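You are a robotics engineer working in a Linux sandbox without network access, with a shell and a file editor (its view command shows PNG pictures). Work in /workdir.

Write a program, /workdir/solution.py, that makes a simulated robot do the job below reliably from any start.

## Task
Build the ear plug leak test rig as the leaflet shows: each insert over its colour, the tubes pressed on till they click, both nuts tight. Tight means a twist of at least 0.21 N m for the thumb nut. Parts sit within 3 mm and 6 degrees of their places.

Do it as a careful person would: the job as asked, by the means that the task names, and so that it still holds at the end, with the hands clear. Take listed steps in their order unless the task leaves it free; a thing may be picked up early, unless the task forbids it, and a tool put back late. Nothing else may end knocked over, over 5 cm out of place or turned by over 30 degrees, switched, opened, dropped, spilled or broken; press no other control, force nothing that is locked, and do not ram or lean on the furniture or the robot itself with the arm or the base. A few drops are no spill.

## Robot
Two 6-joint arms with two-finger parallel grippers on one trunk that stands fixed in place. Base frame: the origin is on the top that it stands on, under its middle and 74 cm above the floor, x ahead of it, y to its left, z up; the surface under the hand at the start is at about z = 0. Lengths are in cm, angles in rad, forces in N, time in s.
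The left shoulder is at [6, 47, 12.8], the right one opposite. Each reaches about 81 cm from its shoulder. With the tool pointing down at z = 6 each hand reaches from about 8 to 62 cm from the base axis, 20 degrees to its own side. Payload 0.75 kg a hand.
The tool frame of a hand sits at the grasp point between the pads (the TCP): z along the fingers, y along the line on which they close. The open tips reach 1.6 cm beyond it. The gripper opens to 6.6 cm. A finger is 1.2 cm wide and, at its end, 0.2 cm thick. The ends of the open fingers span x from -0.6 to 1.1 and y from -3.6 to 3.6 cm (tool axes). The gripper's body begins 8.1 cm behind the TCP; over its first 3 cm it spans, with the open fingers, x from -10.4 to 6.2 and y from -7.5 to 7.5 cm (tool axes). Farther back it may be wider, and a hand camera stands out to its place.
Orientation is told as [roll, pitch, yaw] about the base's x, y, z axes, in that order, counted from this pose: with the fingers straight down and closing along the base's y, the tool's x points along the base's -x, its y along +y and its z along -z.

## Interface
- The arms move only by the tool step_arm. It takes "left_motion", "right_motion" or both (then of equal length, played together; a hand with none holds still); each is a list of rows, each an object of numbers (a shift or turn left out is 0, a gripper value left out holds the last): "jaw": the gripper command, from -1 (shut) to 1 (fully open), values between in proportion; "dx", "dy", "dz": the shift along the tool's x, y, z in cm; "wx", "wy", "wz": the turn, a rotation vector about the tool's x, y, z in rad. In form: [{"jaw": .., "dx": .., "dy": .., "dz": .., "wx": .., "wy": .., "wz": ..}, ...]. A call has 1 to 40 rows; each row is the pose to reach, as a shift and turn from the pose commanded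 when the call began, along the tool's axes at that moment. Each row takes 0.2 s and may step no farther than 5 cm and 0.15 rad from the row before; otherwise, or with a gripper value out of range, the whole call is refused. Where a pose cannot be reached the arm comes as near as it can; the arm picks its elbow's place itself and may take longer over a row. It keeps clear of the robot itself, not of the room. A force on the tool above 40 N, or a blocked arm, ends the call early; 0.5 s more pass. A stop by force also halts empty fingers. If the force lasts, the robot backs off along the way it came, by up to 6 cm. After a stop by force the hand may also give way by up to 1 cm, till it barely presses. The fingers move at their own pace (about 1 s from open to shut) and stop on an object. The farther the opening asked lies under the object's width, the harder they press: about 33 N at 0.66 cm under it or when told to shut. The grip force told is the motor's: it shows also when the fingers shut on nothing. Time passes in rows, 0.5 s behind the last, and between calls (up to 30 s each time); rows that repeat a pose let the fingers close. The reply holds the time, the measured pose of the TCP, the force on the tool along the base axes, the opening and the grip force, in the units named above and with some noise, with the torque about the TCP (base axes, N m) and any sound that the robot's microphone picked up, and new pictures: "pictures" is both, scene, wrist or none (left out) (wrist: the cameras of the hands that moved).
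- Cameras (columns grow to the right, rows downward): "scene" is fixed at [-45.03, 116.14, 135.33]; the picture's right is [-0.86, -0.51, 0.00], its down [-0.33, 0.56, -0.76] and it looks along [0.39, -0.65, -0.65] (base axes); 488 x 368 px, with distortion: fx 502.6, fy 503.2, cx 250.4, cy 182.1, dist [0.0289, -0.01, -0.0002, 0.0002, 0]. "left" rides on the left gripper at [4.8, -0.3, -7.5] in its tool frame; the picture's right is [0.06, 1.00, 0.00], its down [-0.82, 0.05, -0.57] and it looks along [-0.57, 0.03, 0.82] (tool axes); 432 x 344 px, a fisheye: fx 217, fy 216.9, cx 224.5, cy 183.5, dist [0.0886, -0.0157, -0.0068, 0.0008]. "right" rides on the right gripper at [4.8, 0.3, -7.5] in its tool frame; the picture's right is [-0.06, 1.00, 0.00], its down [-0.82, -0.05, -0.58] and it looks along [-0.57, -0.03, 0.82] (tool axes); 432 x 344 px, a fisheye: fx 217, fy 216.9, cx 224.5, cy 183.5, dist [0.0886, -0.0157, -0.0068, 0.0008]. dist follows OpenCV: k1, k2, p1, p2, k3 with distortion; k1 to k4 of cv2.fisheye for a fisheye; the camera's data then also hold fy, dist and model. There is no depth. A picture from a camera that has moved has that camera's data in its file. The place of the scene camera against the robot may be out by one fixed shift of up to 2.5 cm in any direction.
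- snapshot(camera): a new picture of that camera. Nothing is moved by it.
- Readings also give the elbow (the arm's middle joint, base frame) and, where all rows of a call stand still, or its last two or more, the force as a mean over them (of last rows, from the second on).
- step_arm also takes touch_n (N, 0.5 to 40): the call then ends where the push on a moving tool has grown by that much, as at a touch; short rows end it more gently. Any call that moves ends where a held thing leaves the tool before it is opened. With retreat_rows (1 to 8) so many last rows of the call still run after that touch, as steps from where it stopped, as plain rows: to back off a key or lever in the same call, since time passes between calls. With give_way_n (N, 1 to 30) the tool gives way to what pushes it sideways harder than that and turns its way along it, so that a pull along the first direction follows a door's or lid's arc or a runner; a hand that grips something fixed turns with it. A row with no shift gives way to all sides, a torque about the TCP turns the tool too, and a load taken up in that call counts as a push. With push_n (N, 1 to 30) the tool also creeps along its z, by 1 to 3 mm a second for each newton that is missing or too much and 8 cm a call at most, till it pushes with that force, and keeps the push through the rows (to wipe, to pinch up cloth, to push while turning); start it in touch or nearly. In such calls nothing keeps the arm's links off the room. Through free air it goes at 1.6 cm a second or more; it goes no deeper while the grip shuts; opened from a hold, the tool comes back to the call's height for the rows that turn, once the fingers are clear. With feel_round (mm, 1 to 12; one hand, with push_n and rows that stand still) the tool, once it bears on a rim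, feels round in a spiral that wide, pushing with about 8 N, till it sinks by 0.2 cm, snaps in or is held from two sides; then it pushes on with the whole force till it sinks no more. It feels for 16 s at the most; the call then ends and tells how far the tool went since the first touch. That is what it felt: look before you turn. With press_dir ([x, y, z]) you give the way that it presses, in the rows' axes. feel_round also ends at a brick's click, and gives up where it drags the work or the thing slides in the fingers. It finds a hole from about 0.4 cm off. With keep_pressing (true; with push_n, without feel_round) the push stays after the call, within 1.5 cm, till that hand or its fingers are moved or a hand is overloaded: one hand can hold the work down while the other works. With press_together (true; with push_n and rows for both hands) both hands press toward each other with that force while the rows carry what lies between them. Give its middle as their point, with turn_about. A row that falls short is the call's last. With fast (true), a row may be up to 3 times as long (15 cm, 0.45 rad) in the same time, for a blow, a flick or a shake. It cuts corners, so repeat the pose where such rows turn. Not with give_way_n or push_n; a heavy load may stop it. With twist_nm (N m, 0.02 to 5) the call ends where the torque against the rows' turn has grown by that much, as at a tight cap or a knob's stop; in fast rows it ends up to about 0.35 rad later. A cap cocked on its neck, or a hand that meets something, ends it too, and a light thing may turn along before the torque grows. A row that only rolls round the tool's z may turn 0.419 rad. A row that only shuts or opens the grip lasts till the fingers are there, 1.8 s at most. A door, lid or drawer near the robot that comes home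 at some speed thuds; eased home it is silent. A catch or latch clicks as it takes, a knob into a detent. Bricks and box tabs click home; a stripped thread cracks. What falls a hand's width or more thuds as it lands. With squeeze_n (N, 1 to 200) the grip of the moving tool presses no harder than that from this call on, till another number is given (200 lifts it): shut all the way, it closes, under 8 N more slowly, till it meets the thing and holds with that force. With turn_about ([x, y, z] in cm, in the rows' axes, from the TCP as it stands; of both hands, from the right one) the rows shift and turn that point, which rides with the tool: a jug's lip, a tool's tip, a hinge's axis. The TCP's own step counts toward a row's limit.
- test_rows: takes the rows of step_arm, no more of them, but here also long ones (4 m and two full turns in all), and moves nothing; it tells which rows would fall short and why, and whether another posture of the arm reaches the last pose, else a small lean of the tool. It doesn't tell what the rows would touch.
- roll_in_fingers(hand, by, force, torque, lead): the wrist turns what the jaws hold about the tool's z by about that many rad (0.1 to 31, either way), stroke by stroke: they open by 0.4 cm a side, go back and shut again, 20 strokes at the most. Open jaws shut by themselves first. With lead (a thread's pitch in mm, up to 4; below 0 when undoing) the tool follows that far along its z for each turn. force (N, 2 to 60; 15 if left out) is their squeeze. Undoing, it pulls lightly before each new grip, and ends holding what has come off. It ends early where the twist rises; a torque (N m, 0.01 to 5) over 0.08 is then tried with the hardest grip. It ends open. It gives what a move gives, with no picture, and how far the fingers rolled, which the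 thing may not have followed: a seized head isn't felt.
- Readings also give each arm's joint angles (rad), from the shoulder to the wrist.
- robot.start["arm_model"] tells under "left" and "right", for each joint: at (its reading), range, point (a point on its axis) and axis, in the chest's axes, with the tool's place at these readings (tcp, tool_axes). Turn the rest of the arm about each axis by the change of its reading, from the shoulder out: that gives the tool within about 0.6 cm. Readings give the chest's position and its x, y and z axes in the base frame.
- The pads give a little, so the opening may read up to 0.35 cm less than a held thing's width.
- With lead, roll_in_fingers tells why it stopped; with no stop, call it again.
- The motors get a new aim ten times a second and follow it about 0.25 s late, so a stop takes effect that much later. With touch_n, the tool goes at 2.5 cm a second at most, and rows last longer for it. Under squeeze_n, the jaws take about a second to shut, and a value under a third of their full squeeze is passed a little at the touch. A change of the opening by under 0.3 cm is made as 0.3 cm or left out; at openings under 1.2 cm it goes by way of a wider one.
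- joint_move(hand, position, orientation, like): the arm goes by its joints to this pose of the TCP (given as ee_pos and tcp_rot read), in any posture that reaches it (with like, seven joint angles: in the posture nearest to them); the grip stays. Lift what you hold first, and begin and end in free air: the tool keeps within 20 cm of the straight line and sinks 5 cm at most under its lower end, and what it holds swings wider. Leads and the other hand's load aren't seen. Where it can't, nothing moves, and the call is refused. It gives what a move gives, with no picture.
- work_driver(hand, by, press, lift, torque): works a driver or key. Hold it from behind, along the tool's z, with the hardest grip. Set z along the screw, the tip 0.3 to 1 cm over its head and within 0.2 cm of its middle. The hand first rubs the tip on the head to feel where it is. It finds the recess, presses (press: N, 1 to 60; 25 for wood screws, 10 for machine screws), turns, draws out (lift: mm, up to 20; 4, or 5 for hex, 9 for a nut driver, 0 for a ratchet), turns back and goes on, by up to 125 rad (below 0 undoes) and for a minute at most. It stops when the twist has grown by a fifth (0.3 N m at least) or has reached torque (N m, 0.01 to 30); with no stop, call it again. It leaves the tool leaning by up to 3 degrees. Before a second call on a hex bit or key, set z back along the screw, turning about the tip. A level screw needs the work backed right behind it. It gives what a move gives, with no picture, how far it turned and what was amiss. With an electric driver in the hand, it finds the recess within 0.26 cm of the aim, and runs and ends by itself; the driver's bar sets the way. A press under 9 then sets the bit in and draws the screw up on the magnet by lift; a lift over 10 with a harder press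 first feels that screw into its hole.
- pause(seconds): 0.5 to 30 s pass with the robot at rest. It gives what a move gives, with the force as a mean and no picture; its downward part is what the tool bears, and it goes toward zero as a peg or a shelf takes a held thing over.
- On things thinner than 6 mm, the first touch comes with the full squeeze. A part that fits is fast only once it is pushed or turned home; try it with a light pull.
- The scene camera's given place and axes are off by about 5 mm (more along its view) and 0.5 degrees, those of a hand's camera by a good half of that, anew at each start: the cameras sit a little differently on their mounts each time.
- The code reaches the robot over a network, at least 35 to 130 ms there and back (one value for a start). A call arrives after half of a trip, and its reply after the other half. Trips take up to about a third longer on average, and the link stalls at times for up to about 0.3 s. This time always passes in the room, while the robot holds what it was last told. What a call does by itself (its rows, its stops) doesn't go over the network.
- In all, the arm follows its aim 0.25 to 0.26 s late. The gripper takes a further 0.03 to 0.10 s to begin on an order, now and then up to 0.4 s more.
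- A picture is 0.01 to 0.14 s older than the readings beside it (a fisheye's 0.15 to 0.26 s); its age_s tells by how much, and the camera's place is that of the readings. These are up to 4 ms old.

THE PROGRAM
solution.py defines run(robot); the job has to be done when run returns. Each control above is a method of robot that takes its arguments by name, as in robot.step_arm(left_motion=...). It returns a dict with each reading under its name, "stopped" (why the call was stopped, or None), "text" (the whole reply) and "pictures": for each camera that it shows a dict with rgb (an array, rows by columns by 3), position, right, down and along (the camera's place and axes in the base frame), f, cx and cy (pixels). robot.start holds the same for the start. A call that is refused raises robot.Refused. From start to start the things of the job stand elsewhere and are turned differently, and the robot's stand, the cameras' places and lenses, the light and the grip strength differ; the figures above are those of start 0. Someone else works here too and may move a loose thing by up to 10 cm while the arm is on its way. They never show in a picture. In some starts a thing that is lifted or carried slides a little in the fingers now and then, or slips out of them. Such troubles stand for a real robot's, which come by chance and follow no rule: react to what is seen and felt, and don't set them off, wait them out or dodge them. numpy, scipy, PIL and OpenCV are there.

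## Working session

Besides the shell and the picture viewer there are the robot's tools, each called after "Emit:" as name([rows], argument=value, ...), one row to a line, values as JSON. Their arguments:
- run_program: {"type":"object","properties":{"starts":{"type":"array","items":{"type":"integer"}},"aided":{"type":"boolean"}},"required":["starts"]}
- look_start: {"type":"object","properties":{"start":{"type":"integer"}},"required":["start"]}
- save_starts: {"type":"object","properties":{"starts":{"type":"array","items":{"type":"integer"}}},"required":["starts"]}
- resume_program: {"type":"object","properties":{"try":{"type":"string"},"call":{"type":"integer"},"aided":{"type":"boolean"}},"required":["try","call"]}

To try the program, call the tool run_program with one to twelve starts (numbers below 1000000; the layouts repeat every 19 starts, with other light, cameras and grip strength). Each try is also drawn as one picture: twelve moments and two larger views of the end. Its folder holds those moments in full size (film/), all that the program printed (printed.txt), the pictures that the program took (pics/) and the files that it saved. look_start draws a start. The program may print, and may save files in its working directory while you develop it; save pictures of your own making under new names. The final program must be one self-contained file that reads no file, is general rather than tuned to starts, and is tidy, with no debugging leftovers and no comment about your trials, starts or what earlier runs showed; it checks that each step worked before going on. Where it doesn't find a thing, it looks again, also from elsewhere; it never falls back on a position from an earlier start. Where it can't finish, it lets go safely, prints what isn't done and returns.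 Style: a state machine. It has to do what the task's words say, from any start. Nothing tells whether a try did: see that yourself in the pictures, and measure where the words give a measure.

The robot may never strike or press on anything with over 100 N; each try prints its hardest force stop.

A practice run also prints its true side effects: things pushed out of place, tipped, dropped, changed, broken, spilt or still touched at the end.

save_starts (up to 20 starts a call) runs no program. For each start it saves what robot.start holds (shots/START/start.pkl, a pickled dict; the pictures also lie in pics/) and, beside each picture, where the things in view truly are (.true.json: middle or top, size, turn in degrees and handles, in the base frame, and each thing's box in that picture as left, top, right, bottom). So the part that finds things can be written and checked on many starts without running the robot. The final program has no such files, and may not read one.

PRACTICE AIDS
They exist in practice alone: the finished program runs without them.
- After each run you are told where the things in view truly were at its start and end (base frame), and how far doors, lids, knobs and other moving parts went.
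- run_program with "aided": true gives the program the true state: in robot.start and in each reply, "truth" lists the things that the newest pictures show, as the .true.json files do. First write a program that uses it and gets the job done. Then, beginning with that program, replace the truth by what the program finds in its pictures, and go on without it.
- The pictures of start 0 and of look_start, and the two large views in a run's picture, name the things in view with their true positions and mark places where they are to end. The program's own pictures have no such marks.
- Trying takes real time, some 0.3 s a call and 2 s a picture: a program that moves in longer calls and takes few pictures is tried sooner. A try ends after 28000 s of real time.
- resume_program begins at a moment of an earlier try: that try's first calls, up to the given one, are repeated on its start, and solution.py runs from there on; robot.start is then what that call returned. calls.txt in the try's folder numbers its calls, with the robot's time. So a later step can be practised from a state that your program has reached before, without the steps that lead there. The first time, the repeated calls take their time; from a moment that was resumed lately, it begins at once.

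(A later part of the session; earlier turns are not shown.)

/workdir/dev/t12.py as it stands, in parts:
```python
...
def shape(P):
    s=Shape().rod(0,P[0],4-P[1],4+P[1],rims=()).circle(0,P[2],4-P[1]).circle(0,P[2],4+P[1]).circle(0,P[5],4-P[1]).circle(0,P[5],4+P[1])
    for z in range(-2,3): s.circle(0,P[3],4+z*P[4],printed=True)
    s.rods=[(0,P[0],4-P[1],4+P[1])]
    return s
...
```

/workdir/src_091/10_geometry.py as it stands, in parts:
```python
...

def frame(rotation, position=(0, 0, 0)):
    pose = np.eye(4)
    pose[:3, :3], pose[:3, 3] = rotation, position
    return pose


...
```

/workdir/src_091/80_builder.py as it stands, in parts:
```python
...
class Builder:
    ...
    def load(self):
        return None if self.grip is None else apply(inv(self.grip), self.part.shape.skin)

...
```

View /workdir/dev/m.png

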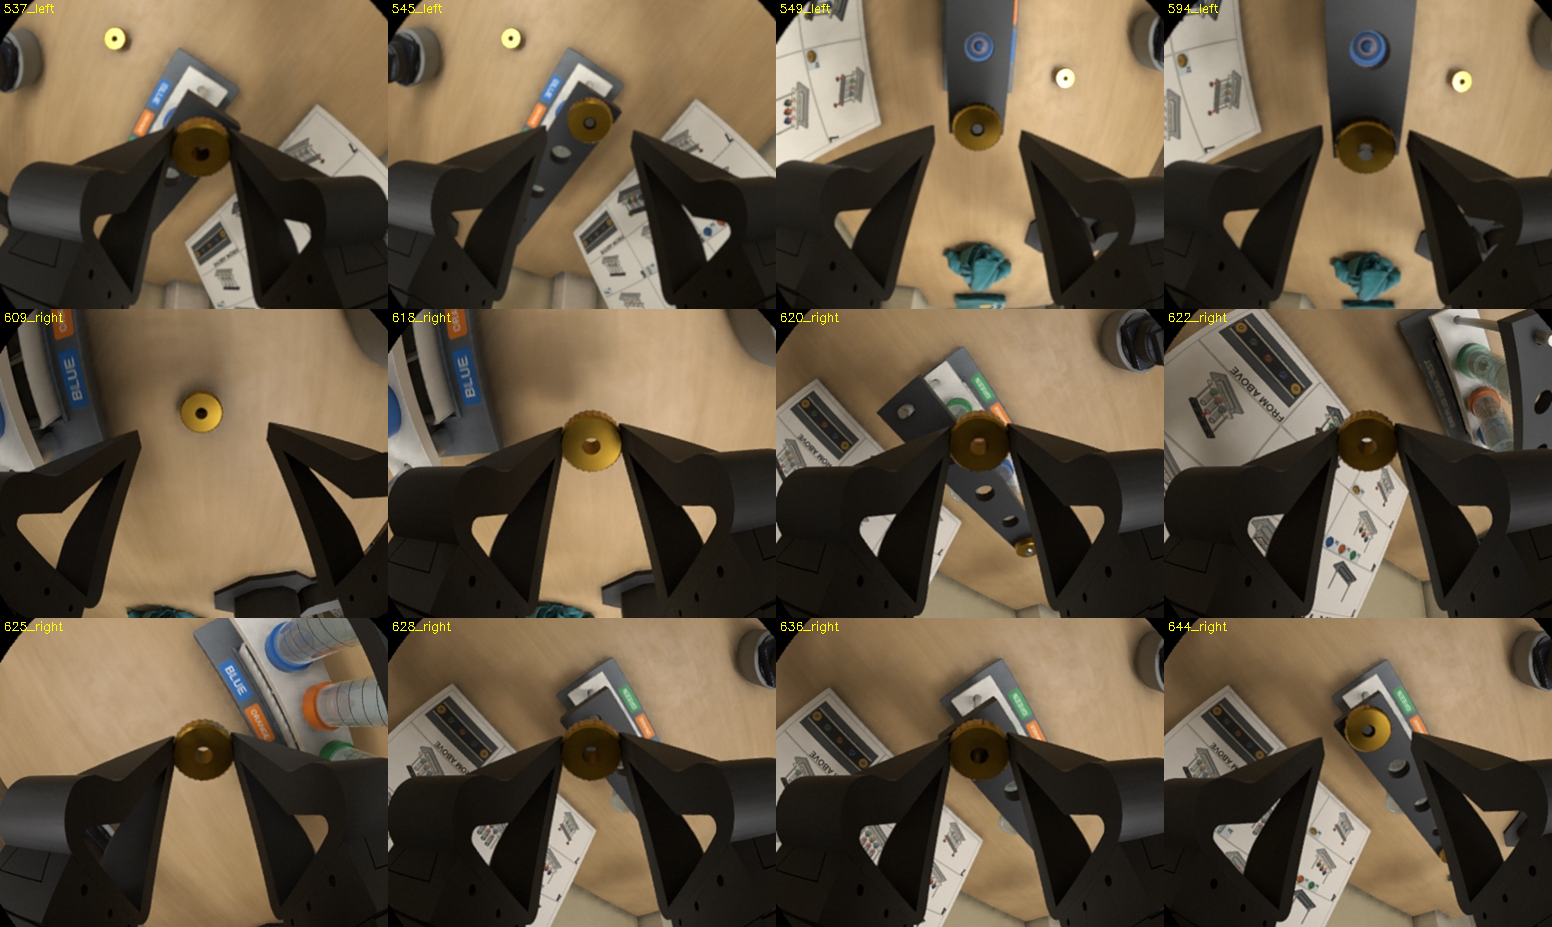

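```bash
cd /workdir && python - <<'E'
import cv2, numpy as np, json
R='runs/091_start181/pics/'
out=[]
for n,(x0,y0,x1,y1) in (('620_right',(80,30,330,300)),('622_right',(240,0,432,200)),('625_right',(200,0,432,200))):
    im=cv2.imread(R+n+'.png')[y0:y1,x0:x1]
    s=560/im.shape[0]
    im=cv2.resize(im,None,fx=s,fy=s,interpolation=cv2.INTER_CUBIC)[:558]
    cv2.putText(im,n,(5,20),0,0.7,(0,255,255),2); out.append(im)
cv2.imwrite('dev/m.png',np.hstack(out))
for n in ('585_left','594_left','609_right','618_right','620_right','622_right','625_right'):
    d=json.load(open(R+n+'.json')); print(n,d['position'],d['along'],d['right'])
E
sed -n '500,580p' runs/091_start181/calls.txt | awk '{printf "%s %s %s | ", $1,$2,$4}'; ls runs/091_start181/film
```

```text
585_left [29.63, 5.36, 26.52] [0.0111, 0.6205, -0.7842] [-0.9997, 0.022, 0.0033]
594_left [29.63, 5.35, 26.41] [0.0128, 0.6207, -0.784] [-0.9998, 0.0214, 0.0005]
609_right [15.57, 4.57, 14.3] [0.0711, 0.5679, -0.8201] [-0.9945, 0.1036, -0.0144]
618_right [15.58, 4.45, 15.01] [0.0701, 0.5749, -0.8152] [-0.9947, 0.1015, -0.0139]
620_right [21.82, -9.98, 30.69] [0.357, 0.4552, -0.8156] [-0.7969, 0.604, -0.0117]
622_right [36.36, -14.33, 27.53] [0.3945, 0.5635, -0.7259] [-0.8186, 0.5743, 0.0009]
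625_right [21.0, 4.86, 21.92] [-0.2067, -0.2796, -0.9376] [0.8229, -0.5681, -0.012]
500 1240.2 step_arm | 501 1242.0 joint_move | 502 1243.9 step_arm | 503 1247.9 step_arm | 504 1249.3 step_arm | 505 1252.5 step_arm | 506 1254.1 step_arm | 507 1255.7 joint_move | 508 1256.5 joint_move | 509 1257.3 joint_move | 510 1258.1 joint_move | 511 1258.9 joint_move | 512 1260.7 step_arm | 513 1264.7 step_arm | 514 1266.1 step_arm | 515 1269.3 step_arm | 516 1270.9 step_arm | 517 1272.5 joint_move | 518 1274.3 step_arm | 519 1278.3 step_arm | 520 1279.7 step_arm | 521 1283.0 step_arm | 522 1284.5 step_arm | 523 1286.1 joint_move | 524 1288.0 step_arm | 525 1292.0 step_arm | 526 1293.5 step_arm | 527 1296.7 step_arm | 528 1298.3 step_arm | 529 1299.8 joint_move | 530 1300.7 joint_move | 531 1301.5 joint_move | 532 1303.3 step_arm | 533 1307.3 step_arm | 534 1308.7 step_arm | 535 1311.9 step_arm | 536 1313.5 step_arm | 537 1315.3 joint_move | 538 1316.1 joint_move | 539 1316.9 joint_move | 540 1318.7 step_arm | 541 1323.2 step_arm | 542 1324.9 step_arm | 543 1326.3 step_arm | 544 1327.9 step_arm | 545 1329.5 step_arm | 546 1331.5 step_arm | 547 1342.1 step_arm | 548 1344.7 step_arm | 549 1353.0 step_arm | 550 1354.2 step_arm | 551 1355.8 step_arm | 552 1358.0 step_arm | 553 1361.2 step_arm | 554 1364.5 step_arm | 555 1366.8 step_arm | 556 1368.3 step_arm | 557 1370.5 step_arm | 558 1373.5 step_arm | 559 1375.1 step_arm | 560 1380.3 step_arm | 561 1381.9 step_arm | 562 1387.3 step_arm | 563 1388.9 step_arm | 564 1399.1 step_arm | 565 1400.7 step_arm | 566 1402.3 step_arm | 567 1411.4 step_arm | 568 1412.8 step_arm | 569 1414.4 step_arm | 570 1417.6 step_arm | 571 1418.4 joint_move | 572 1419.2 joint_move | 573 1420.0 joint_move | 574 1420.8 joint_move | 575 1421.7 joint_move | 576 1422.5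 joint_move | 577 1424.1 step_arm | 578 1426.3 step_arm | 579 1427.9 step_arm | 580 1429.3 step_arm | 00_0s.png
01_53s.png
02_89s.png
03_171s.png
04_247s.png
05_395s.png
06_549s.png
07_807s.png
08_947s.png
09_1173s.png
10_1370s.png
11_1647s.png
```

View /workdir/dev/m.png

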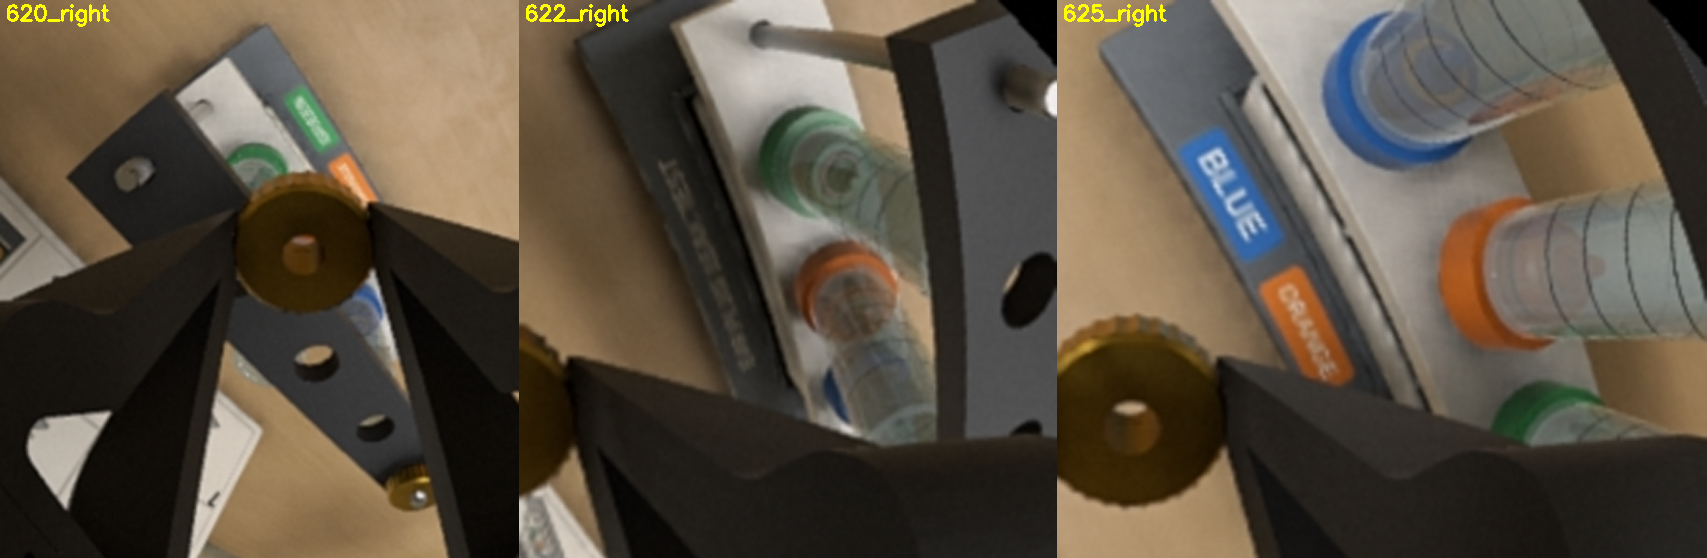

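```bash
cd /workdir && grep -n "NUT_START\|NUT_END\|^LEAD\|THREAD_END\|POST_TOP" src/20_shapes.py | head; cat src/60_motion.py; cat > solution.py <<'E'
def run(robot):
    s = robot.start
    print({k: s[k] for k in ("time", "left_ee_pos", "left_tcp_rot", "left_force", "left_torque", "left_gripper_width")})
    r = robot.snapshot(camera="scene")
    for t in r.get("truth", []):
        n = str(t)
        if any(w in n for w in ("nut", "bar", "tube", "insert", "base")):
            print(n[:260])
E
```

```text
100:POST_TOP, THREAD_END = 19.0, 16.6
101:NUT_START, NUT_END, LEAD = 17.75, 17.0, 0.125 / (2 * np.pi)  # where the thread takes the nut, the bar's top, cm per rad
117:        base.rod(x, 0.88, BASE_TOP, 5.6).rod(x, 0.39, 5.6, POST_TOP, rims=())
156:POST_CORES = np.array([(x, 0, z) for x in POSTS for z in np.arange(POST_TOP - 0.2, 8, -0.7)])
# ------------------------------------------------------------------------------------ motion

FULL_OPENING = 6.6
STIFFNESS = np.array([4300, 21000, 42000, 7000, 3700, 1040])  # of each joint's drive, in N cm per rad


def jaw_for(opening):
    return np.clip(2 * opening / FULL_OPENING - 1, -1, 1)


def friction(joints):
    """Command minus reading for each joint at rest, and by how much more it trails when it moves."""
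    reach = rot((0, joints[1], 0))[0] @ UPPER_ARM + FOREARM * np.sin(joints[1] + joints[2])
    shoulder = 0.45 * max(reach, 20) - 1
    return np.array([[0, -3 - shoulder, -6, 0, 0, 0], [3, shoulder, 7, 3, 5, 3]]) * 1e-3


class Arm(Kinematics):
    """Moves one arm along joint paths and makes up for its friction and sag."""

    def __init__(self, name, link):
        super().__init__(name)
        self.link = link
        self.aim = self.joints                       # the readings that the last move was to reach
        self.command = self.nominal_tool(self.aim)   # the pose that the robot was last told
        self.sag = np.zeros((2, 6))                  # what the friction model misses, for each way
        self.lead = np.zeros(6)                      # from -1 to 1: the way each joint is being driven
        self.adrift = True                           # the robot has changed its command by itself

    @property
    def joints(self):
        return self.read_joints(self.link.readings)

    @property
    def opening(self):
        return self.link.readings[self.name + "_gripper_width"]

    @property
    def squeezing(self):
        return self.link.readings[self.name + "_grasp_force"] > 4

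    def command_for(self, joints):
        middle, slack = friction(joints)
        return joints + middle + self.lead * slack + (self.sag * [1 - self.lead, 1 + self.lead]).mean(0)

    def learn(self, gain):
        share = np.array([0.7 - 0.3 * self.lead, 0.7 + 0.3 * self.lead])
        self.sag = np.clip(self.sag + gain * share * (self.aim - self.joints), -0.02, 0.02)

    def send(self, commands, jaw=None, picture=False, **options):
        """Plays one row for each set of joint commands; gives the last reply."""
        for first in range(0, len(commands), 40):
            poses = [self.nominal_tool(joints) for joints in commands[first:first + 40]]
            rows = [dict(zip(("wx", "wy", "wz", "dx", "dy", "dz"), untwist(inv(self.command) @ pose).tolist()))
                    for pose in poses]
            if jaw is not None:
                rows = [dict(row, jaw=float(jaw)) for row in rows]
            if picture and first + 40 >= len(commands):
                options["pictures"] = "wrist"
            reply = self.link.call("step_arm", **{self.name + "_motion": rows}, **options)
            self.command = poses[-1]
            self.heed(reply)
        return reply

    def heed(self, reply):
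        if reply["stopped"] or "out of reach" in reply["text"]:
            self.lose_track()
            raise Setback(f"the arm has stopped ({reply['stopped'] or 'out of reach'})")

    def lose_track(self):
        self.aim = self.joints
        self.command = self.nominal_tool(self.aim)
        self.adrift = True

    def set_joints(self, aim, lead):
        """Tells the robot a nearby pose as an absolute one, which it takes up more exactly than a row."""
        self.aim, self.lead = aim, lead
        joints = self.command_for(aim)
        self.command = self.nominal_tool(joints)
        attitude = Rotation.from_matrix((self.command @ inv(DOWN))[:3, :3]).as_euler("xyz")
        reply = self.link.call("joint_move", hand=self.name, position=self.command[:3, 3].tolist(),
                               orientation=attitude.tolist(), like=np.insert(joints, 2, 0).tolist())
        self.adrift = False
        self.heed(reply)

    def anchor(self):
        if self.adrift:
            self.set_joints(self.joints, np.zeros(6))

    def nudge(self, pose, learn=True):
        """A move of some millimetres. Joints that are in place stay where their friction holds them."""
        aim = self.path([pose])[0]
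        gap = aim - self.joints
        self.set_joints(aim, np.sign(gap) * (abs(gap) > 0.0009))
        if learn:
            self.learn(0.4)

    def follow(self, path, learn=True, **options):
        """Takes the readings through the path, one row for each entry."""
        start = self.joints
        wanted = np.clip(75 * np.diff(np.vstack([start, path]), axis=0) / friction(start)[1], -1, 1)
        ramp = int(3 * abs(wanted[0] - self.lead).max())
        commands = []
        for joints, lead in zip([start] * ramp + list(path), [wanted[0]] * ramp + list(wanted)):
            self.lead = self.lead + np.clip(lead - self.lead, -1 / 3, 1 / 3)
            commands.append(self.command_for(joints))
        self.aim = path[-1]
        self.send(commands, **options)
        if learn:
            self.learn(0.5)

    def pace(self, fine, step, **options):
        """Follows a finely given joint path at step cm a row, easing in and out."""
        poses = [self.nominal_tool(joints) for joints in fine]
        moves = np.array([untwist(inv(a) @ b) for a, b in zip(poses, poses[1:])])
        way = np.r_[0, np.cumsum(np.maximum(norm(moves[:, 3:]), 32 * norm(moves[:, :3])))]
        for count in itertools.count(1):
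            rows = np.arange(count)
            steps = np.minimum(step, np.minimum(0.3 * 2.0 ** rows, 0.12 * 2.0 ** rows[::-1]))
            if steps.sum() >= way[-1]:
                break
        marks = np.cumsum(steps) * way[-1] / steps.sum()
        self.follow(np.array([np.interp(marks, way, column) for column in fine.T]).T, **options)

    def glide(self, waypoints, step=3.0, **options):
        """Goes by the joints through the waypoints, in free air."""
        self.anchor()
        corners = np.vstack([self.joints, waypoints])
        legs = [np.linspace(a, b, 13)[:-1] for a, b in zip(corners, corners[1:])]
        self.pace(np.vstack(legs + [corners[-1]]), step, **options)

    def path(self, poses):
        path = [self.joints_for(pose, margin=-0.02) for pose in poses]
        if any(joints is None for joints in path):
            raise Setback("the way is out of reach")

    def straight(self, pose, step, **options):
        """Takes the tool along a straight line to the pose."""
        start = self.tool(self.joints)
        gap = untwist(inv(start) @ pose)
        self.pace(self.path([start @ twist(share * gap) for share in np.linspace(0, 1, 21)]), step, **options)

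    def winding(self, force):
        """By how much the commands lead the joints when the fingertips push down with the force."""
        links = self.true_links(self.aim)
        wrench = np.r_[np.cross(apply(links[-1], FINGERTIP), (0, 0, -force)), 0, 0, -force]
        return wrench @ self.jacobian(links) / STIFFNESS

    def push(self, pose, before, force):
        """Winds up the joints to push down with the force, and steers the tool back to the upright line through the pose."""
        self.aim = self.path([shift(z=self.tool(self.joints)[2, 3] - pose[2, 3]) @ pose])[0]
        self.lead = np.zeros(6)
        self.learn(0.6)
        self.send([self.command_for(self.aim) + self.winding(now) for now in ((before + force) / 2, force, force)])

    @property
    def spun(self):
        """How far the wrist is turned about the tool's z."""
        return -self.side * self.joints[5]

    @property
    def torque(self):
        """The torque against a turn about the tool's z."""
        return -self.tool(self.joints)[:3, 2] @ self.link.readings[self.name + "_torque"]

    def spin(self, angle, speed):
        """Turns the wrist alone about the tool's z, by speed rad a row."""
        aims = np.linspace(self.aim, self.aim + (0, 0, 0, 0, 0, -self.side * angle), int(abs(angle) / speed) + 2)[1:]
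        self.aim = aims[-1]
        self.send([self.command_for(aim) for aim in aims])

    def rest(self, rows=4, **options):
        """Stands still, with the command in the middle of the friction's range."""
        commands = []
        for _ in range(rows):
            self.lead = self.lead - np.clip(self.lead, -1 / 3, 1 / 3)
            commands.append(self.command_for(self.aim))
        return self.send(commands, **options)

    def set_opening(self, opening, rows=6, squeeze=200):
        self.rest(rows, jaw=jaw_for(opening), squeeze_n=squeeze)

    def let_go(self, width):
        """Stops pressing, then opens a little at a time: a sudden release flicks loose parts away."""
        self.aim = self.joints
        self.rest(5)
        for play in (0.1, 0.5, 0.9):
            self.set_opening(width + play, 4)


class Setback(Exception):
    """A step did not work; the state machine decides how to go on."""


class Link:
    """The connection to the robot, with its latest readings."""

    def __init__(self, robot):
        self.robot, self.readings = robot, dict(robot.start)
        self.clicked = False

    def call(self, name, **arguments):
        try:
            reply = getattr(self.robot, name)(**arguments)
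        except self.robot.Refused as refusal:
            raise Setback(f"the robot refused a call ({refusal})") from refusal
        self.readings.update(reply)
        self.clicked |= bool(re.search(r"heard:.*(snap|click)", reply["text"]))
        return reply
```

Emit:
resume_program(try="091_start181", call=536, aided=true)

```text
start 181: the program ran to its end; ended at 1314 s after 1 calls; force stops 0; side effects: none; picture: runs/092_start181/film.png
truly, at the start (base frame, cm): leak rig base middle [28.8, 0.0, 9.5], turned -92.0 degrees; drip tray middle [13.6, -12.1, 1.3], turned 61.0 degrees; deck plate middle [31.0, 19.8, 0.5], turned -7.0 degrees; canal insert middle [20.7, -23.8, 2.2], turned 100.0 degrees; canal insert middle [20.2, -29.7, 2.2], turned -89.0 degrees; canal insert middle [9.5, 1.7, 2.2], turned -158.0 degrees; clamp bar middle [37.6, -29.2, 0.6], turned 1.0 degrees; water tube middle [17.7, 2.9, 1.5], turned 107.0 degrees; water tube middle [11.3, -26.9, 1.5], turned -68.0 degrees; water tube middle [41.1, -1.6, 1.5], turned -14.0 degrees; thumb nut middle [16.2, 9.2, 0.8], turned -164.0 degrees; thumb nut middle [33.8, 30.0, 0.8], turned -112.0 degrees; leak rig leaflet middle [55.4, -4.0, 13.3], turned -90.0 degrees
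truly, at the end (base frame, cm): leak rig base middle [28.8, 0.1, 9.5], turned -91.0 degrees; drip tray middle [28.6, 0.0, 2.9], turned 89.0 degrees; deck plate middle [28.8, 0.0, 6.1], turned -91.0 degrees; canal insert middle [28.9, 5.3, 7.8], turned 78.0 degrees; canal insert middle [29.3, 0.0, 8.2], turned -170.0 degrees; canal insert middle [28.7, -5.1, 7.8], turned -113.0 degrees; clamp bar middle [28.8, 0.1, 16.9], turned 89.0 degrees; water tube middle [28.7, -5.1, 11.8], turned -168.0 degrees; water tube middle [29.0, 5.3, 11.8], turned 26.0 degrees; water tube middle [30.3, 0.0, 12.1], turned -119.0 degrees; thumb nut middle [16.2, 9.2, 0.8], turned -164.0 degrees; thumb nut middle [29.0, 9.9, 17.9], turned -49.0 degrees; leak rig leaflet middle [55.4, -4.0, 13.3], turned -90.0 degrees
{'time': 1313.5, 'left_ee_pos': [29.76, 10.54, 19.17], 'left_tcp_rot': [0.003, -0.058, 1.489], 'left_force': [-0.2, -0.6, -0.5], 'left_torque': [-0.02, 0.05, -0.01], 'left_gripper_width': 4.46}
{'name': 'leak rig base', 'centre': [28.8, 0.1, 9.5], 'size': [23.6, 10.0, 19.0], 'yaw': -91.0, 'tilt': 0, 'foot_top_z': [0.0, 19.0]}
{'name': 'canal insert', 'centre': [28.9, 5.3, 7.8], 'size': [3.8, 3.8, 4.4], 'yaw': 78.0, 'tilt': 1, 'foot_top_z': [5.6, 10.0]}
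{'name': 'canal insert', 'centre': [29.3, 0.0, 8.2], 'size': [3.8, 3.8, 4.4], 'yaw': -170.0, 'tilt': 14, 'foot_top_z': [5.5, 10.9]}
{'name': 'canal insert', 'centre': [28.7, -5.1, 7.8], 'size': [3.8, 3.8, 4.4], 'yaw': -113.0, 'tilt': 1, 'foot_top_z': [5.6, 10.0]}
{'name': 'clamp bar', 'centre': [28.8, 0.1, 16.9], 'size': [22.4, 4.0, 1.2], 'yaw': 89.0, 'tilt': 7, 'foot_top_z': [15.5, 18.2]}
{'name': 'water tube', 'centre': [28.7, -5.1, 11.8], 'size': [3.2, 3.0, 8.0], 'yaw': -168.0, 'tilt': 1, 'foot_top_z': [7.8, 15.8]}
{'name': 'water tube', 'centre': [29.0, 5.3, 11.8], 'size': [3.2, 3.0, 8.0], 'yaw': 26.0, 'tilt': 179, 'foot_top_z': [7.8, 15.8]}
{'name': 'water tube', 'centre': [30.3, 0.0, 12.1], 'size': [3.2, 3.0, 8.0], 'yaw': -119.0, 'tilt': 14, 'foot_top_z': [7.7, 16.5]}
{'name': 'thumb nut', 'centre': [16.2, 9.2, 0.8], 'size': [3.0, 2.9, 1.5], 'yaw': -164.0, 'tilt': 0, 'foot_top_z': [0.0, 1.5]}
{'name': 'thumb nut', 'centre': [29.0, 9.9, 17.9], 'size': [3.0, 2.9, 1.5], 'yaw': -49.0, 'tilt': 0, 'foot_top_z': [17.2, 18.7]}
```

```bash
cd /workdir && sed -n '440,500p' runs/091_start181/calls.txt | awk '{printf "%s %s %s | ", $1,$2,substr($4,1,1)}'; echo; head -5 runs/091_start181/calls.txt; wc -l runs/091_start181/calls.txt; sed -n 95,176p src/20_shapes.py; grep -n "ON_NUT\|ON_RIM" src/*.py | head
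```

```text
440 1098.8 j | 441 1100.3 s | 442 1103.2 s | 443 1107.4 s | 444 1110.1 s | 445 1114.1 s | 446 1122.7 s | 447 1123.5 s | 448 1125.1 s | 449 1127.5 s | 450 1129.1 s | 451 1130.5 s | 452 1131.9 s | 453 1133.3 s | 454 1136.5 s | 455 1137.7 s | 456 1139.3 s | 457 1150.7 s | 458 1155.6 s | 459 1156.8 s | 460 1158.4 s | 461 1160.5 s | 462 1164.0 s | 463 1167.0 s | 464 1169.4 s | 465 1170.6 s | 466 1172.8 s | 467 1175.8 s | 468 1177.4 s | 469 1183.0 s | 470 1184.6 s | 471 1187.4 s | 472 1189.0 s | 473 1192.3 s | 474 1193.1 j | 475 1194.0 j | 476 1194.8 j | 477 1195.6 j | 478 1196.4 j | 479 1197.2 j | 480 1198.0 j | 481 1199.6 s | 482 1202.1 s | 483 1203.7 s | 484 1205.1 s | 485 1206.5 s | 486 1207.9 s | 487 1210.5 s | 488 1211.5 s | 489 1213.1 s | 490 1218.2 s | 491 1219.4 s | 492 1221.4 s | 493 1223.0 s | 494 1227.1 s | 495 1228.0 j | 496 1230.0 s | 497 1234.0 s | 498 1235.4 s | 499 1238.6 s | 500 1240.2 s | 
1 1.1 s joint_move
2 4.1 s step_arm
3 9.7 s step_arm
4 10.6 s joint_move
5 14.3 s step_arm
652 runs/091_start181/calls.txt
                   for x, radius, bottom, top in self.rods]
        return np.min([norm(np.maximum(e, 0)) + np.minimum(e.max(1), 0) for e in excess], axis=0)


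POSTS = (-9.8, 9.8)
POST_TOP, THREAD_END = 19.0, 16.6
NUT_START, NUT_END, LEAD = 17.75, 17.0, 0.125 / (2 * np.pi)  # where the thread takes the nut, the bar's top, cm per rad
LABELS = {"blue": -5.2, "orange": 0.0, "green": 5.2}
LABEL_Y, BASE_TOP = -3.94, 1.6


def make_shapes():
    """Each part's frame lies in the middle of its underside, with x along its long side."""
    base = Shape().box(11.76, 4.94, 1.54)
    tray = Shape().box(7.8, 2.17, 2.6).rectangle(0, 0, 7.56, 1.93, 2.6)
    deck = Shape().box(11.2, 2.5, 1.0)
    bar = Shape().box(11.2, 2.0, 1.2)
    for x in LABELS.values():
        base.rectangle(x, LABEL_Y, 2.17, 0.88, BASE_TOP)
        deck.circle(x, 1.26, 1.0)
        bar.circle(x, 0.92, 1.2)
    for x in POSTS:
        base.rod(x, 0.88, BASE_TOP, 5.6).rod(x, 0.39, 5.6, POST_TOP, rims=())
        deck.circle(x, 0.42, 1.0)
        bar.circle(x, 0.41, 1.2)
    tray.pitch = deck.pitch = bar.pitch = LABELS["green"]
    tray.boxes[0][1][2] = 2.45  # its dividers end below the rim
    for x in (-2.71, -2.43, 2.43, 2.71):
        tray.edge(np.outer(spread(-1.6, 1.6, 0.6), [0, 1, 0]) + [x, 0, 2.45], [0, 1, 0])
    insert = Shape().rod(0, 1.11, 0, 1.0, rims=(0,)).rod(0, 1.905, 1.0, 2.2).rod(0, 1.215, 2.2, 3.21, rims=())
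    insert.circle(0, 0.78, 3.39).rod(0, 0.28, 3.39, 4.4, rims=())
    for z in (2.64, 2.82, 3.21):
        insert.circle(0, 1.22, z, fine=True)
    tube = Shape().rod(0, 1.59, 0, 8.0).circle(0, 1.25, 0).circle(0, 1.25, 8.0)
    for z in range(2, 7):
        tube.circle(0, 1.57, z, printed=True)
    nut = Shape().rod(0, 0.88, 0, 0.45, rims=(0,)).rod(0, 1.41, 0.45, 1.5, rims=(1,)).rod(0, 1.47, 0.42, 1.2, rims=(0,))
    nut.circle(0, 0.44, 0).circle(0, 0.44, 1.5)
    leaflet = Shape().rectangle(0, 14.85, 21.05, 14.85, 0)
    leaflet.boxes.append((np.array([-21.05, 0, -6.0]), np.array([21.05, 29.7, 0])))
    leaflet.skin = box_skin((-19, 2, -0.1), (19, 28, 0), 3.0)
    trunk = Shape().rod(0, 4.9, 0, 8.0).rod(-1.5, 4.5, 8.0, 60.0)
    foot = Shape().rod(0, 11.0, 0, 6.0).rod(0, 7.0, 6.0, 17.0)
    return {"base": base, "tray": tray, "deck": deck, "insert": insert, "tube": tube, "bar": bar, "nut": nut,
            "leaflet": leaflet, "trunk": trunk, "foot": foot}


SHAPES = make_shapes()
WIDTH = {"tray": 4.4, "deck": 5.0, "bar": 4.0, "insert": 3.8, "tube": 3.2, "nut": 2.9}  # between the fingers

FINGERTIP = np.array([0.15, 0.0, 1.7])  # the middle of the fingers' ends, in the tool's frame
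# Cross sections of a finger along the tool's z: z, x from, x to, y from, y to (y from the pad).
FINGER = np.array([[1.7, -0.4, 0.7, 0.0, 0.22], [0.0, -0.95, 1.1, 0.12, 0.87], [-2.0, -1.5, 1.62, 0.25, 1.52],
                   [-4.0, -2.15, 2.1, 0.4, 2.2], [-5.3, -2.55, 2.9, 0.45, 2.65], [-6.4, -2.1, 2.1, 0.5, 2.6],
                   [-8.1, -1.9, 2.0, 0.5, 2.65]])
# The rest of the hand: rail, motor, bracket and its box, camera, wrist.
HAND_BOXES = [((-3.6, -7.5, -10.6), (2.7, 7.5, -8.1)), ((-4.0, -3.2, -13.6), (2.0, 3.2, -10.6)),
              ((-7.0, -2.0, -13.5), (-4.0, 2.0, -10.8)), ((-11.2, -2.7, -13.5), (-7.0, 2.7, -9.3)),
              ((2.7, -1.0, -9.2), (6.2, 1.0, -6.9)), ((-3.6, -3.6, -22.0), (3.6, 3.6, -13.6))]
HAND_SKIN = np.vstack([box_skin(low, high, 1.3) for low, high in HAND_BOXES])
HAND_MIDDLES, HAND_HALVES = np.mean(HAND_BOXES, axis=1), np.ptp(HAND_BOXES, axis=1) / 2
POST_CORES = np.array([(x, 0, z) for x in POSTS for z in np.arange(POST_TOP - 0.2, 8, -0.7)])


def finger_sections():
    """Points round each cross section of one finger, from the tip back."""
    sections = []
    for z in spread(FINGER[-1, 0], FINGER[0, 0], 0.7)[::-1]:
        x0, x1, y0, y1 = (np.interp(-z, -FINGER[:, 0], FINGER[:, k]) for k in range(1, 5))
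        sections.append([(x, y, z) for x in np.linspace(x0, x1, 5) for y in (y0, y1)])
    return np.array(sections)


FINGER_SECTIONS = finger_sections()


def fingers(opening):
    """The sections of both fingers in the tool's frame."""
    one = FINGER_SECTIONS + [0, opening / 2, 0]
    return np.array([one, one * [1, -1, 1]])


src/70_planning.py:44:ON_NUT = GRIPS["nut"][:1]
src/70_planning.py:45:ON_RIM = [(6 * abs(tilt), grip_at(-0.45 * np.sign(tilt), 8.0 + 0.55 * abs(np.sin(tilt)), tilt))
src/80_builder.py:601:        self.take_station(ON_RIM, 3.0)
src/80_builder.py:655:        self.take_station(ON_NUT, 2.5)
src/80_builder.py:672:        self.take_station(ON_NUT, 2.5)
```

```bash
cd /workdir && cat > solution.py <<'E'
def run(robot):
    s = robot.start
    print({k: s[k] for k in ("time", "left_ee_pos", "left_gripper_width")})
    r = robot.snapshot(camera="scene")
    for t in r.get("truth", []):
        if t["name"] in ("thumb nut", "clamp bar", "water tube"):
            print(t["name"], t["centre"], t["tilt"], t["foot_top_z"])
E
```

```text
(no output)
```

Emit:
resume_program(try="091_start181", call=489, aided=true)

```text
start 181: the program ran to its end; ended at 1213 s after 1 calls; force stops 0; side effects: none; picture: runs/093_start181/film.png
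truly, at the start (base frame, cm): leak rig base middle [28.8, 0.0, 9.5], turned -92.0 degrees; drip tray middle [13.6, -12.1, 1.3], turned 61.0 degrees; deck plate middle [31.0, 19.8, 0.5], turned -7.0 degrees; canal insert middle [20.7, -23.8, 2.2], turned 100.0 degrees; canal insert middle [20.2, -29.7, 2.2], turned -89.0 degrees; canal insert middle [9.5, 1.7, 2.2], turned -158.0 degrees; clamp bar middle [37.6, -29.2, 0.6], turned 1.0 degrees; water tube middle [17.7, 2.9, 1.5], turned 107.0 degrees; water tube middle [11.3, -26.9, 1.5], turned -68.0 degrees; water tube middle [41.1, -1.6, 1.5], turned -14.0 degrees; thumb nut middle [16.2, 9.2, 0.8], turned -164.0 degrees; thumb nut middle [33.8, 30.0, 0.8], turned -112.0 degrees; leak rig leaflet middle [55.4, -4.0, 13.3], turned -90.0 degrees
truly, at the end (base frame, cm): leak rig base middle [28.8, 0.0, 9.5], turned -92.0 degrees; drip tray middle [28.7, 0.0, 2.9], turned 88.0 degrees; deck plate middle [28.8, 0.0, 6.1], turned -92.0 degrees; canal insert middle [29.0, 5.2, 7.8], turned 77.0 degrees; canal insert middle [28.8, 0.0, 7.8], turned -173.0 degrees; canal insert middle [28.7, -5.2, 7.8], turned -113.0 degrees; clamp bar middle [28.9, 0.0, 16.4], turned 88.0 degrees; water tube middle [28.7, -5.2, 11.8], turned -168.0 degrees; water tube middle [29.0, 5.2, 11.8], turned 25.0 degrees; water tube middle [28.8, 0.0, 11.8], turned -123.0 degrees; thumb nut middle [16.2, 9.2, 0.8], turned -164.0 degrees; thumb nut middle [29.1, 9.8, 18.5], turned -137.0 degrees; leak rig leaflet middle [55.4, -4.0, 13.3], turned -90.0 degrees
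{'time': 1213.1, 'left_ee_pos': [29.73, 10.51, 23.38], 'left_gripper_width': 4.51}
clamp bar [28.9, 0.0, 16.4] 0 [15.8, 17.0]
water tube [28.7, -5.2, 11.8] 0 [7.8, 15.8]
water tube [29.0, 5.2, 11.8] 180 [7.8, 15.8]
water tube [28.8, 0.0, 11.8] 0 [7.8, 15.8]
thumb nut [16.2, 9.2, 0.8] 0 [0.0, 1.5]
thumb nut [29.1, 9.8, 18.5] 0 [17.7, 19.2]
```

```bash
cd /workdir && python - <<'E'
import cv2, numpy as np, json
R='runs/091_start181/pics/'
out=[]
for n in ('549','557','563','573','579','585','594'):
    im=cv2.imread(R+n+'_left.png')[0:220,150:300]
    im=np.clip(255*(im/255.)**0.6,0,255).astype(np.uint8)
    im=cv2.resize(im,None,fx=2.6,fy=2.6,interpolation=cv2.INTER_CUBIC)
    cv2.putText(im,n,(5,20),0,0.7,(0,255,255),2); out.append(im)
    d=json.load(open(R+n+'_left.json')); print(n,d['position'],d['along'])
out.append(out[-1]*0)
cv2.imwrite('dev/m.png',np.vstack([np.hstack(out[:4]),np.hstack(out[4:])]))
E
sed -n 1,60p src/70_planning.py
```

```text
549 [29.7, 5.21, 29.44] [0.0095, 0.62, -0.7845]
557 [29.65, 5.24, 26.83] [0.0134, 0.6229, -0.7822]
563 [29.7, 5.29, 26.88] [0.0089, 0.6215, -0.7834]
573 [29.63, 5.35, 26.67] [0.0112, 0.6202, -0.7844]
579 [29.62, 5.33, 26.61] [0.0139, 0.6229, -0.7822]
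585 [29.63, 5.36, 26.52] [0.0111, 0.6205, -0.7842]
594 [29.63, 5.35, 26.41] [0.0128, 0.6207, -0.784]
# ---------------------------------------------------------------------------------- planning

FREE_AIR = 1.5  # the clearance that fast moves keep
LIFT = 5.5      # how high a part is lifted off the table
UNSEEN = 3.5    # the height of what may lie on the table unnoticed
SHOVE = 6.0     # how far a part is pushed that no grip reaches
POKER = 0.4     # the opening of the fingers for that


def grip_at(x, z, tilt, back=0.0):
    """The tool in a part's frame, closing along its y, with a point back from the fingertips at (x, z)."""
    return shift(x=x, z=z) @ turn(y=tilt) @ DOWN @ shift(*(0, 0, back) - FINGERTIP)


def make_grips():
    """The ways to hold each part, with a cost for each."""
    grips = {}
    for kind, tips in (("tray", 1.0), ("deck", 0.15), ("bar", 0.15)):
        grips[kind] = [(abs(tilt) + 0.25 * abs(x), grip_at(x, tips + 0.55 * abs(np.sin(tilt)), tilt))
                       for tilt in np.radians([-40, -30, -20, -14, -7, 0, 10, 20, 30]) for x in (-1.5, -0.75, 0, 0.75, 1.5)]
    grips["insert"] = [(1.5 * abs(tilt), grip_at(0, 1.9 + 0.3 * abs(tilt), tilt, 0.55))
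                       for tilt in np.radians([-40, -25, -12, 0, 12, 25, 40])]
    grips["insert"] += [(2.0, grip_at(0, 1.6, tilt, 0.7)) for tilt in np.radians([-100, -80, -60, 60, 80, 100])]
    grips["tube"] = [(cost, grip_at(0, height, np.radians(tilt), 1.25)) for cost, tilt, height in
                     ((0.5, -58, 5), (0.4, -45, 5.5), (0.3, -33, 6), (2.5, 33, 6), (1.3, 45, 5.5), (0.9, 58, 5))]
    grips["tube"] += [(1 + 0.1 * abs(height - 4), grip_at(0, height, tilt, 1.15))
                      for tilt in np.radians([-90, -79, -68, 68, 79, 90]) for height in (1.8, 4.0, 6.2)]
    grips["nut"] = [(0.0, shift(z=0.4 + FINGERTIP[2]) @ DOWN)]
    grips["nut"] += [(1 + abs(tilt), grip_at(0, min(0.75 + 0.4 * abs(tilt), 1.05), tilt, 0.55))
                     for tilt in np.radians([-80, -45, -34, -17, 17, 34, 45, 80])]
    grips["nut"] += [(cost + 1, shift(z=1.5) @ turn(y=np.pi) @ grip) for cost, grip in grips["nut"]]  # hub up
    return grips


def from_above(tool):
    return tool[2, 2] < -0.45


def open_for(kind):
    return min(WIDTH[kind] + 1.6, FULL_OPENING)


GRIPS = make_grips()
ON_NUT = GRIPS["nut"][:1]
ON_RIM = [(6 * abs(tilt), grip_at(-0.45 * np.sign(tilt), 8.0 + 0.55 * abs(np.sin(tilt)), tilt))
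          for tilt in np.radians([0, -8, 8, -16, 16, -24, 24])]
ROUND = [turn(z=angle) for angle in np.arange(24) * np.pi / 12]
SYMMETRIES = {"tray": ROUND[::12], "deck": ROUND[::12], "bar": ROUND[::12], "insert": ROUND, "nut": ROUND,
              "tube": ROUND + [shift(z=8.0) @ turn(y=np.pi) @ spin for spin in ROUND]}


@dataclass
class Station:
    """A place where the tool takes or leaves a part, and the upright way to it from free air."""
    arm: Arm
    grip: np.ndarray      # the tool in the part's frame
    symmetry: np.ndarray  # the turn of the part's frame that the grip is counted in
    height: float
    top: np.ndarray       # the joints at the top of the way
    cost: float
```

View /workdir/dev/m.png

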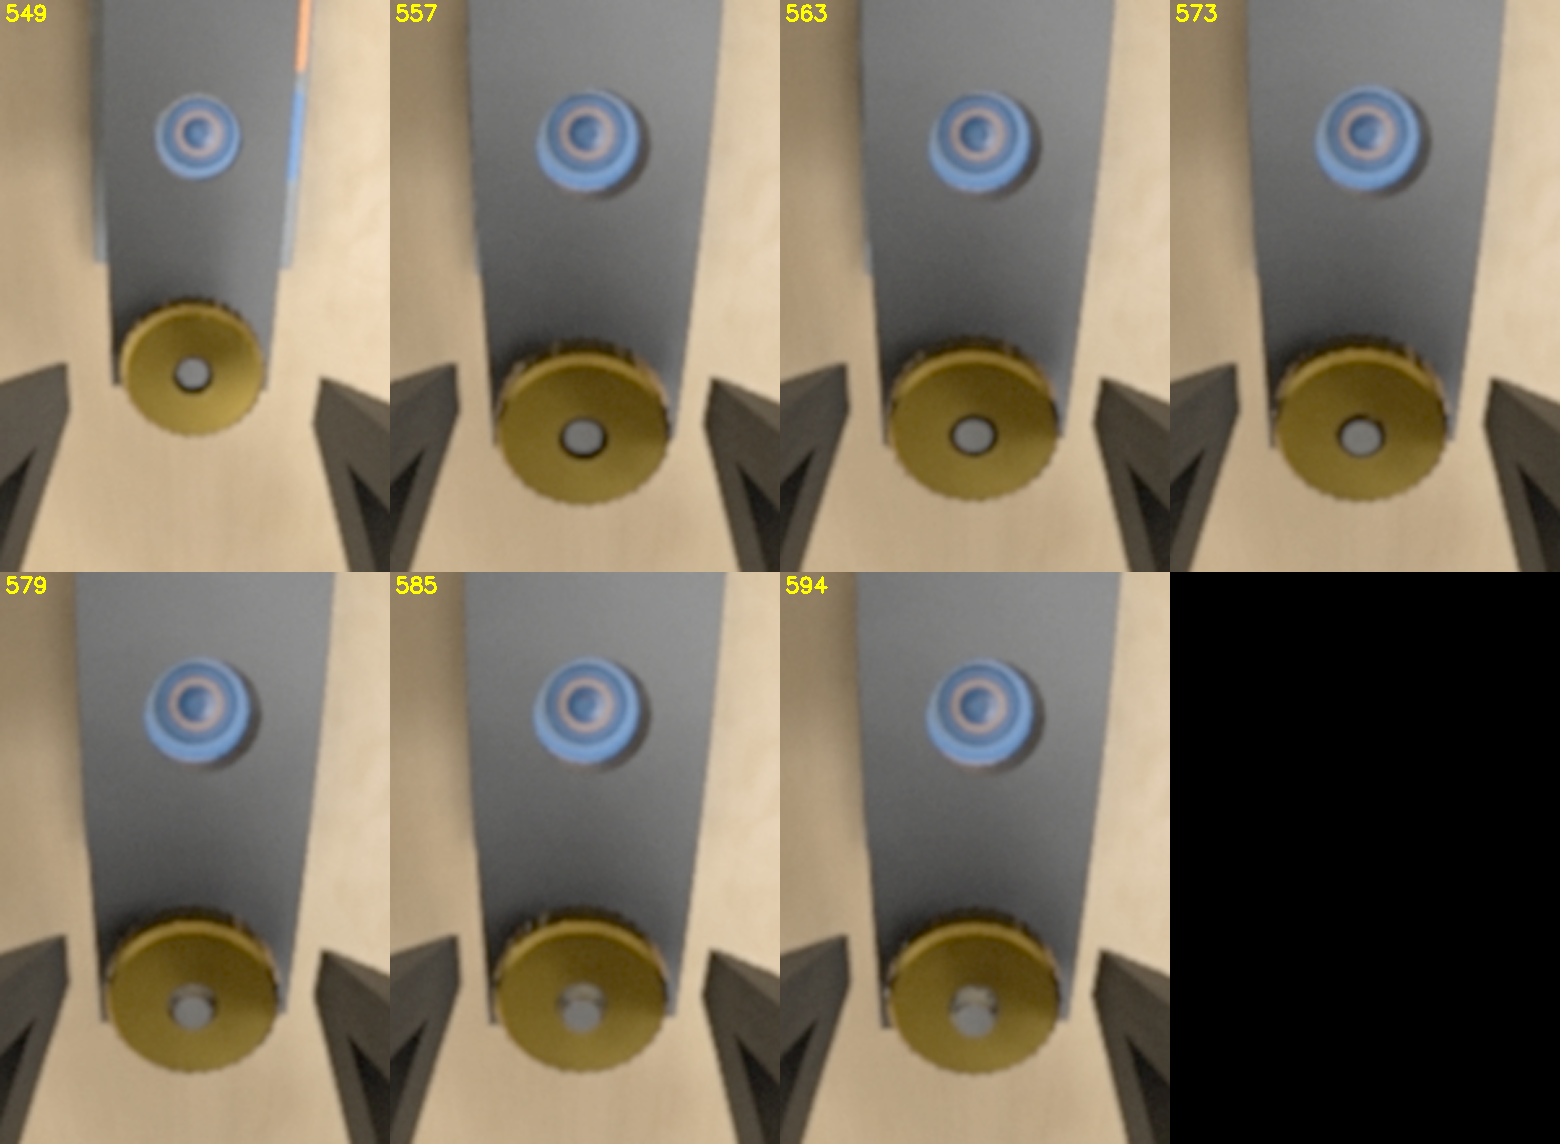

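Emit:
resume_program(try="091_start181", call=497, aided=true)

```text
start 181: the program ran to its end; ended at 1234 s after 1 calls; force stops 0; side effects: leak nut1 is still touched; picture: runs/094_start181/film.png
truly, at the start (base frame, cm): leak rig base middle [28.8, 0.0, 9.5], turned -92.0 degrees; drip tray middle [13.6, -12.1, 1.3], turned 61.0 degrees; deck plate middle [31.0, 19.8, 0.5], turned -7.0 degrees; canal insert middle [20.7, -23.8, 2.2], turned 100.0 degrees; canal insert middle [20.2, -29.7, 2.2], turned -89.0 degrees; canal insert middle [9.5, 1.7, 2.2], turned -158.0 degrees; clamp bar middle [37.6, -29.2, 0.6], turned 1.0 degrees; water tube middle [17.7, 2.9, 1.5], turned 107.0 degrees; water tube middle [11.3, -26.9, 1.5], turned -68.0 degrees; water tube middle [41.1, -1.6, 1.5], turned -14.0 degrees; thumb nut middle [16.2, 9.2, 0.8], turned -164.0 degrees; thumb nut middle [33.8, 30.0, 0.8], turned -112.0 degrees; leak rig leaflet middle [55.4, -4.0, 13.3], turned -90.0 degrees
truly, at the end (base frame, cm): leak rig base middle [28.8, 0.0, 9.5], turned -92.0 degrees; drip tray middle [28.6, 0.0, 2.9], turned 88.0 degrees; deck plate middle [28.8, 0.0, 6.1], turned -92.0 degrees; canal insert middle [29.0, 5.2, 7.8], turned 77.0 degrees; canal insert middle [29.3, 0.0, 8.2], turned -169.0 degrees; canal insert middle [28.7, -5.2, 7.8], turned -113.0 degrees; clamp bar middle [28.8, 0.1, 16.9], turned 88.0 degrees; water tube middle [28.7, -5.2, 11.8], turned -168.0 degrees; water tube middle [29.0, 5.2, 11.8], turned 26.0 degrees; water tube middle [30.3, 0.0, 12.1], turned -118.0 degrees; thumb nut middle [16.2, 9.2, 0.8], turned -164.0 degrees; thumb nut middle [29.1, 9.8, 18.4], turned -57.0 degrees; leak rig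 leaflet middle [55.4, -4.0, 13.3], turned -90.0 degrees
{'time': 1234.0, 'left_ee_pos': [29.82, 10.47, 19.61], 'left_gripper_width': 2.83}
clamp bar [28.8, 0.1, 16.9] 7 [15.5, 18.2]
water tube [28.7, -5.2, 11.8] 1 [7.8, 15.8]
water tube [29.0, 5.2, 11.8] 179 [7.8, 15.8]
water tube [30.3, 0.0, 12.1] 15 [7.7, 16.5]
thumb nut [16.2, 9.2, 0.8] 0 [0.0, 1.5]
thumb nut [29.1, 9.8, 18.4] 0 [17.6, 19.2]
```

Emit:
resume_program(try="091_start181", call=496, aided=true)

```text
start 181: the program ran to its end; ended at 1230 s after 1 calls; force stops 0; side effects: leak nut1 is still touched; picture: runs/095_start181/film.png
truly, at the start (base frame, cm): leak rig base middle [28.8, 0.0, 9.5], turned -92.0 degrees; drip tray middle [13.6, -12.1, 1.3], turned 61.0 degrees; deck plate middle [31.0, 19.8, 0.5], turned -7.0 degrees; canal insert middle [20.7, -23.8, 2.2], turned 100.0 degrees; canal insert middle [20.2, -29.7, 2.2], turned -89.0 degrees; canal insert middle [9.5, 1.7, 2.2], turned -158.0 degrees; clamp bar middle [37.6, -29.2, 0.6], turned 1.0 degrees; water tube middle [17.7, 2.9, 1.5], turned 107.0 degrees; water tube middle [11.3, -26.9, 1.5], turned -68.0 degrees; water tube middle [41.1, -1.6, 1.5], turned -14.0 degrees; thumb nut middle [16.2, 9.2, 0.8], turned -164.0 degrees; thumb nut middle [33.8, 30.0, 0.8], turned -112.0 degrees; leak rig leaflet middle [55.4, -4.0, 13.3], turned -90.0 degrees
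truly, at the end (base frame, cm): leak rig base middle [28.8, 0.0, 9.5], turned -92.0 degrees; drip tray middle [28.7, 0.0, 2.9], turned 88.0 degrees; deck plate middle [28.8, 0.0, 6.1], turned -92.0 degrees; canal insert middle [29.0, 5.2, 7.8], turned 77.0 degrees; canal insert middle [28.8, 0.0, 7.8], turned -173.0 degrees; canal insert middle [28.7, -5.2, 7.8], turned -113.0 degrees; clamp bar middle [28.9, 0.0, 16.4], turned 88.0 degrees; water tube middle [28.7, -5.2, 11.8], turned -168.0 degrees; water tube middle [29.0, 5.2, 11.8], turned 25.0 degrees; water tube middle [28.8, 0.0, 11.8], turned -123.0 degrees; thumb nut middle [16.2, 9.2, 0.8], turned -164.0 degrees; thumb nut middle [29.1, 9.8, 18.5], turned -136.0 degrees; leak rig leaflet middle [55.4, -4.0, 13.3], turned -90.0 degrees
{'time': 1230.0, 'left_ee_pos': [29.81, 10.49, 19.65], 'left_gripper_width': 2.9}
clamp bar [28.9, 0.0, 16.4] 0 [15.8, 17.0]
water tube [28.7, -5.2, 11.8] 0 [7.8, 15.8]
water tube [29.0, 5.2, 11.8] 180 [7.8, 15.8]
water tube [28.8, 0.0, 11.8] 0 [7.8, 15.8]
thumb nut [16.2, 9.2, 0.8] 0 [0.0, 1.5]
thumb nut [29.1, 9.8, 18.5] 0 [17.7, 19.2]
```

```bash
cd /workdir && cat > solution.py <<'E'
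def show(r, robot):
    s = robot.snapshot(camera="scene")
    out = []
    for t in s.get("truth", []):
        if t["name"] in ("thumb nut", "clamp bar", "leak rig base") and t["centre"][2] > 5 or t["name"] == "water tube" and abs(t["centre"][1]) < 2:
            out.append((t["name"][-4:], t["centre"], t["tilt"], t["yaw"]))
    print(r["left_ee_pos"], r["left_force"], r["left_torque"], r["left_gripper_width"], r.get("left_grasp_force"), out, r["text"][r["text"].find("heard"):][:60] if "heard" in r["text"] else "")

def run(robot):
    show(robot.start, robot)
    for k in range(6):
        r = robot.step_arm(left_motion=[dict(wz=0.294 * i) for i in (1, 2, 3)])
        show(r, robot)
E
```

```text
(no output)
```

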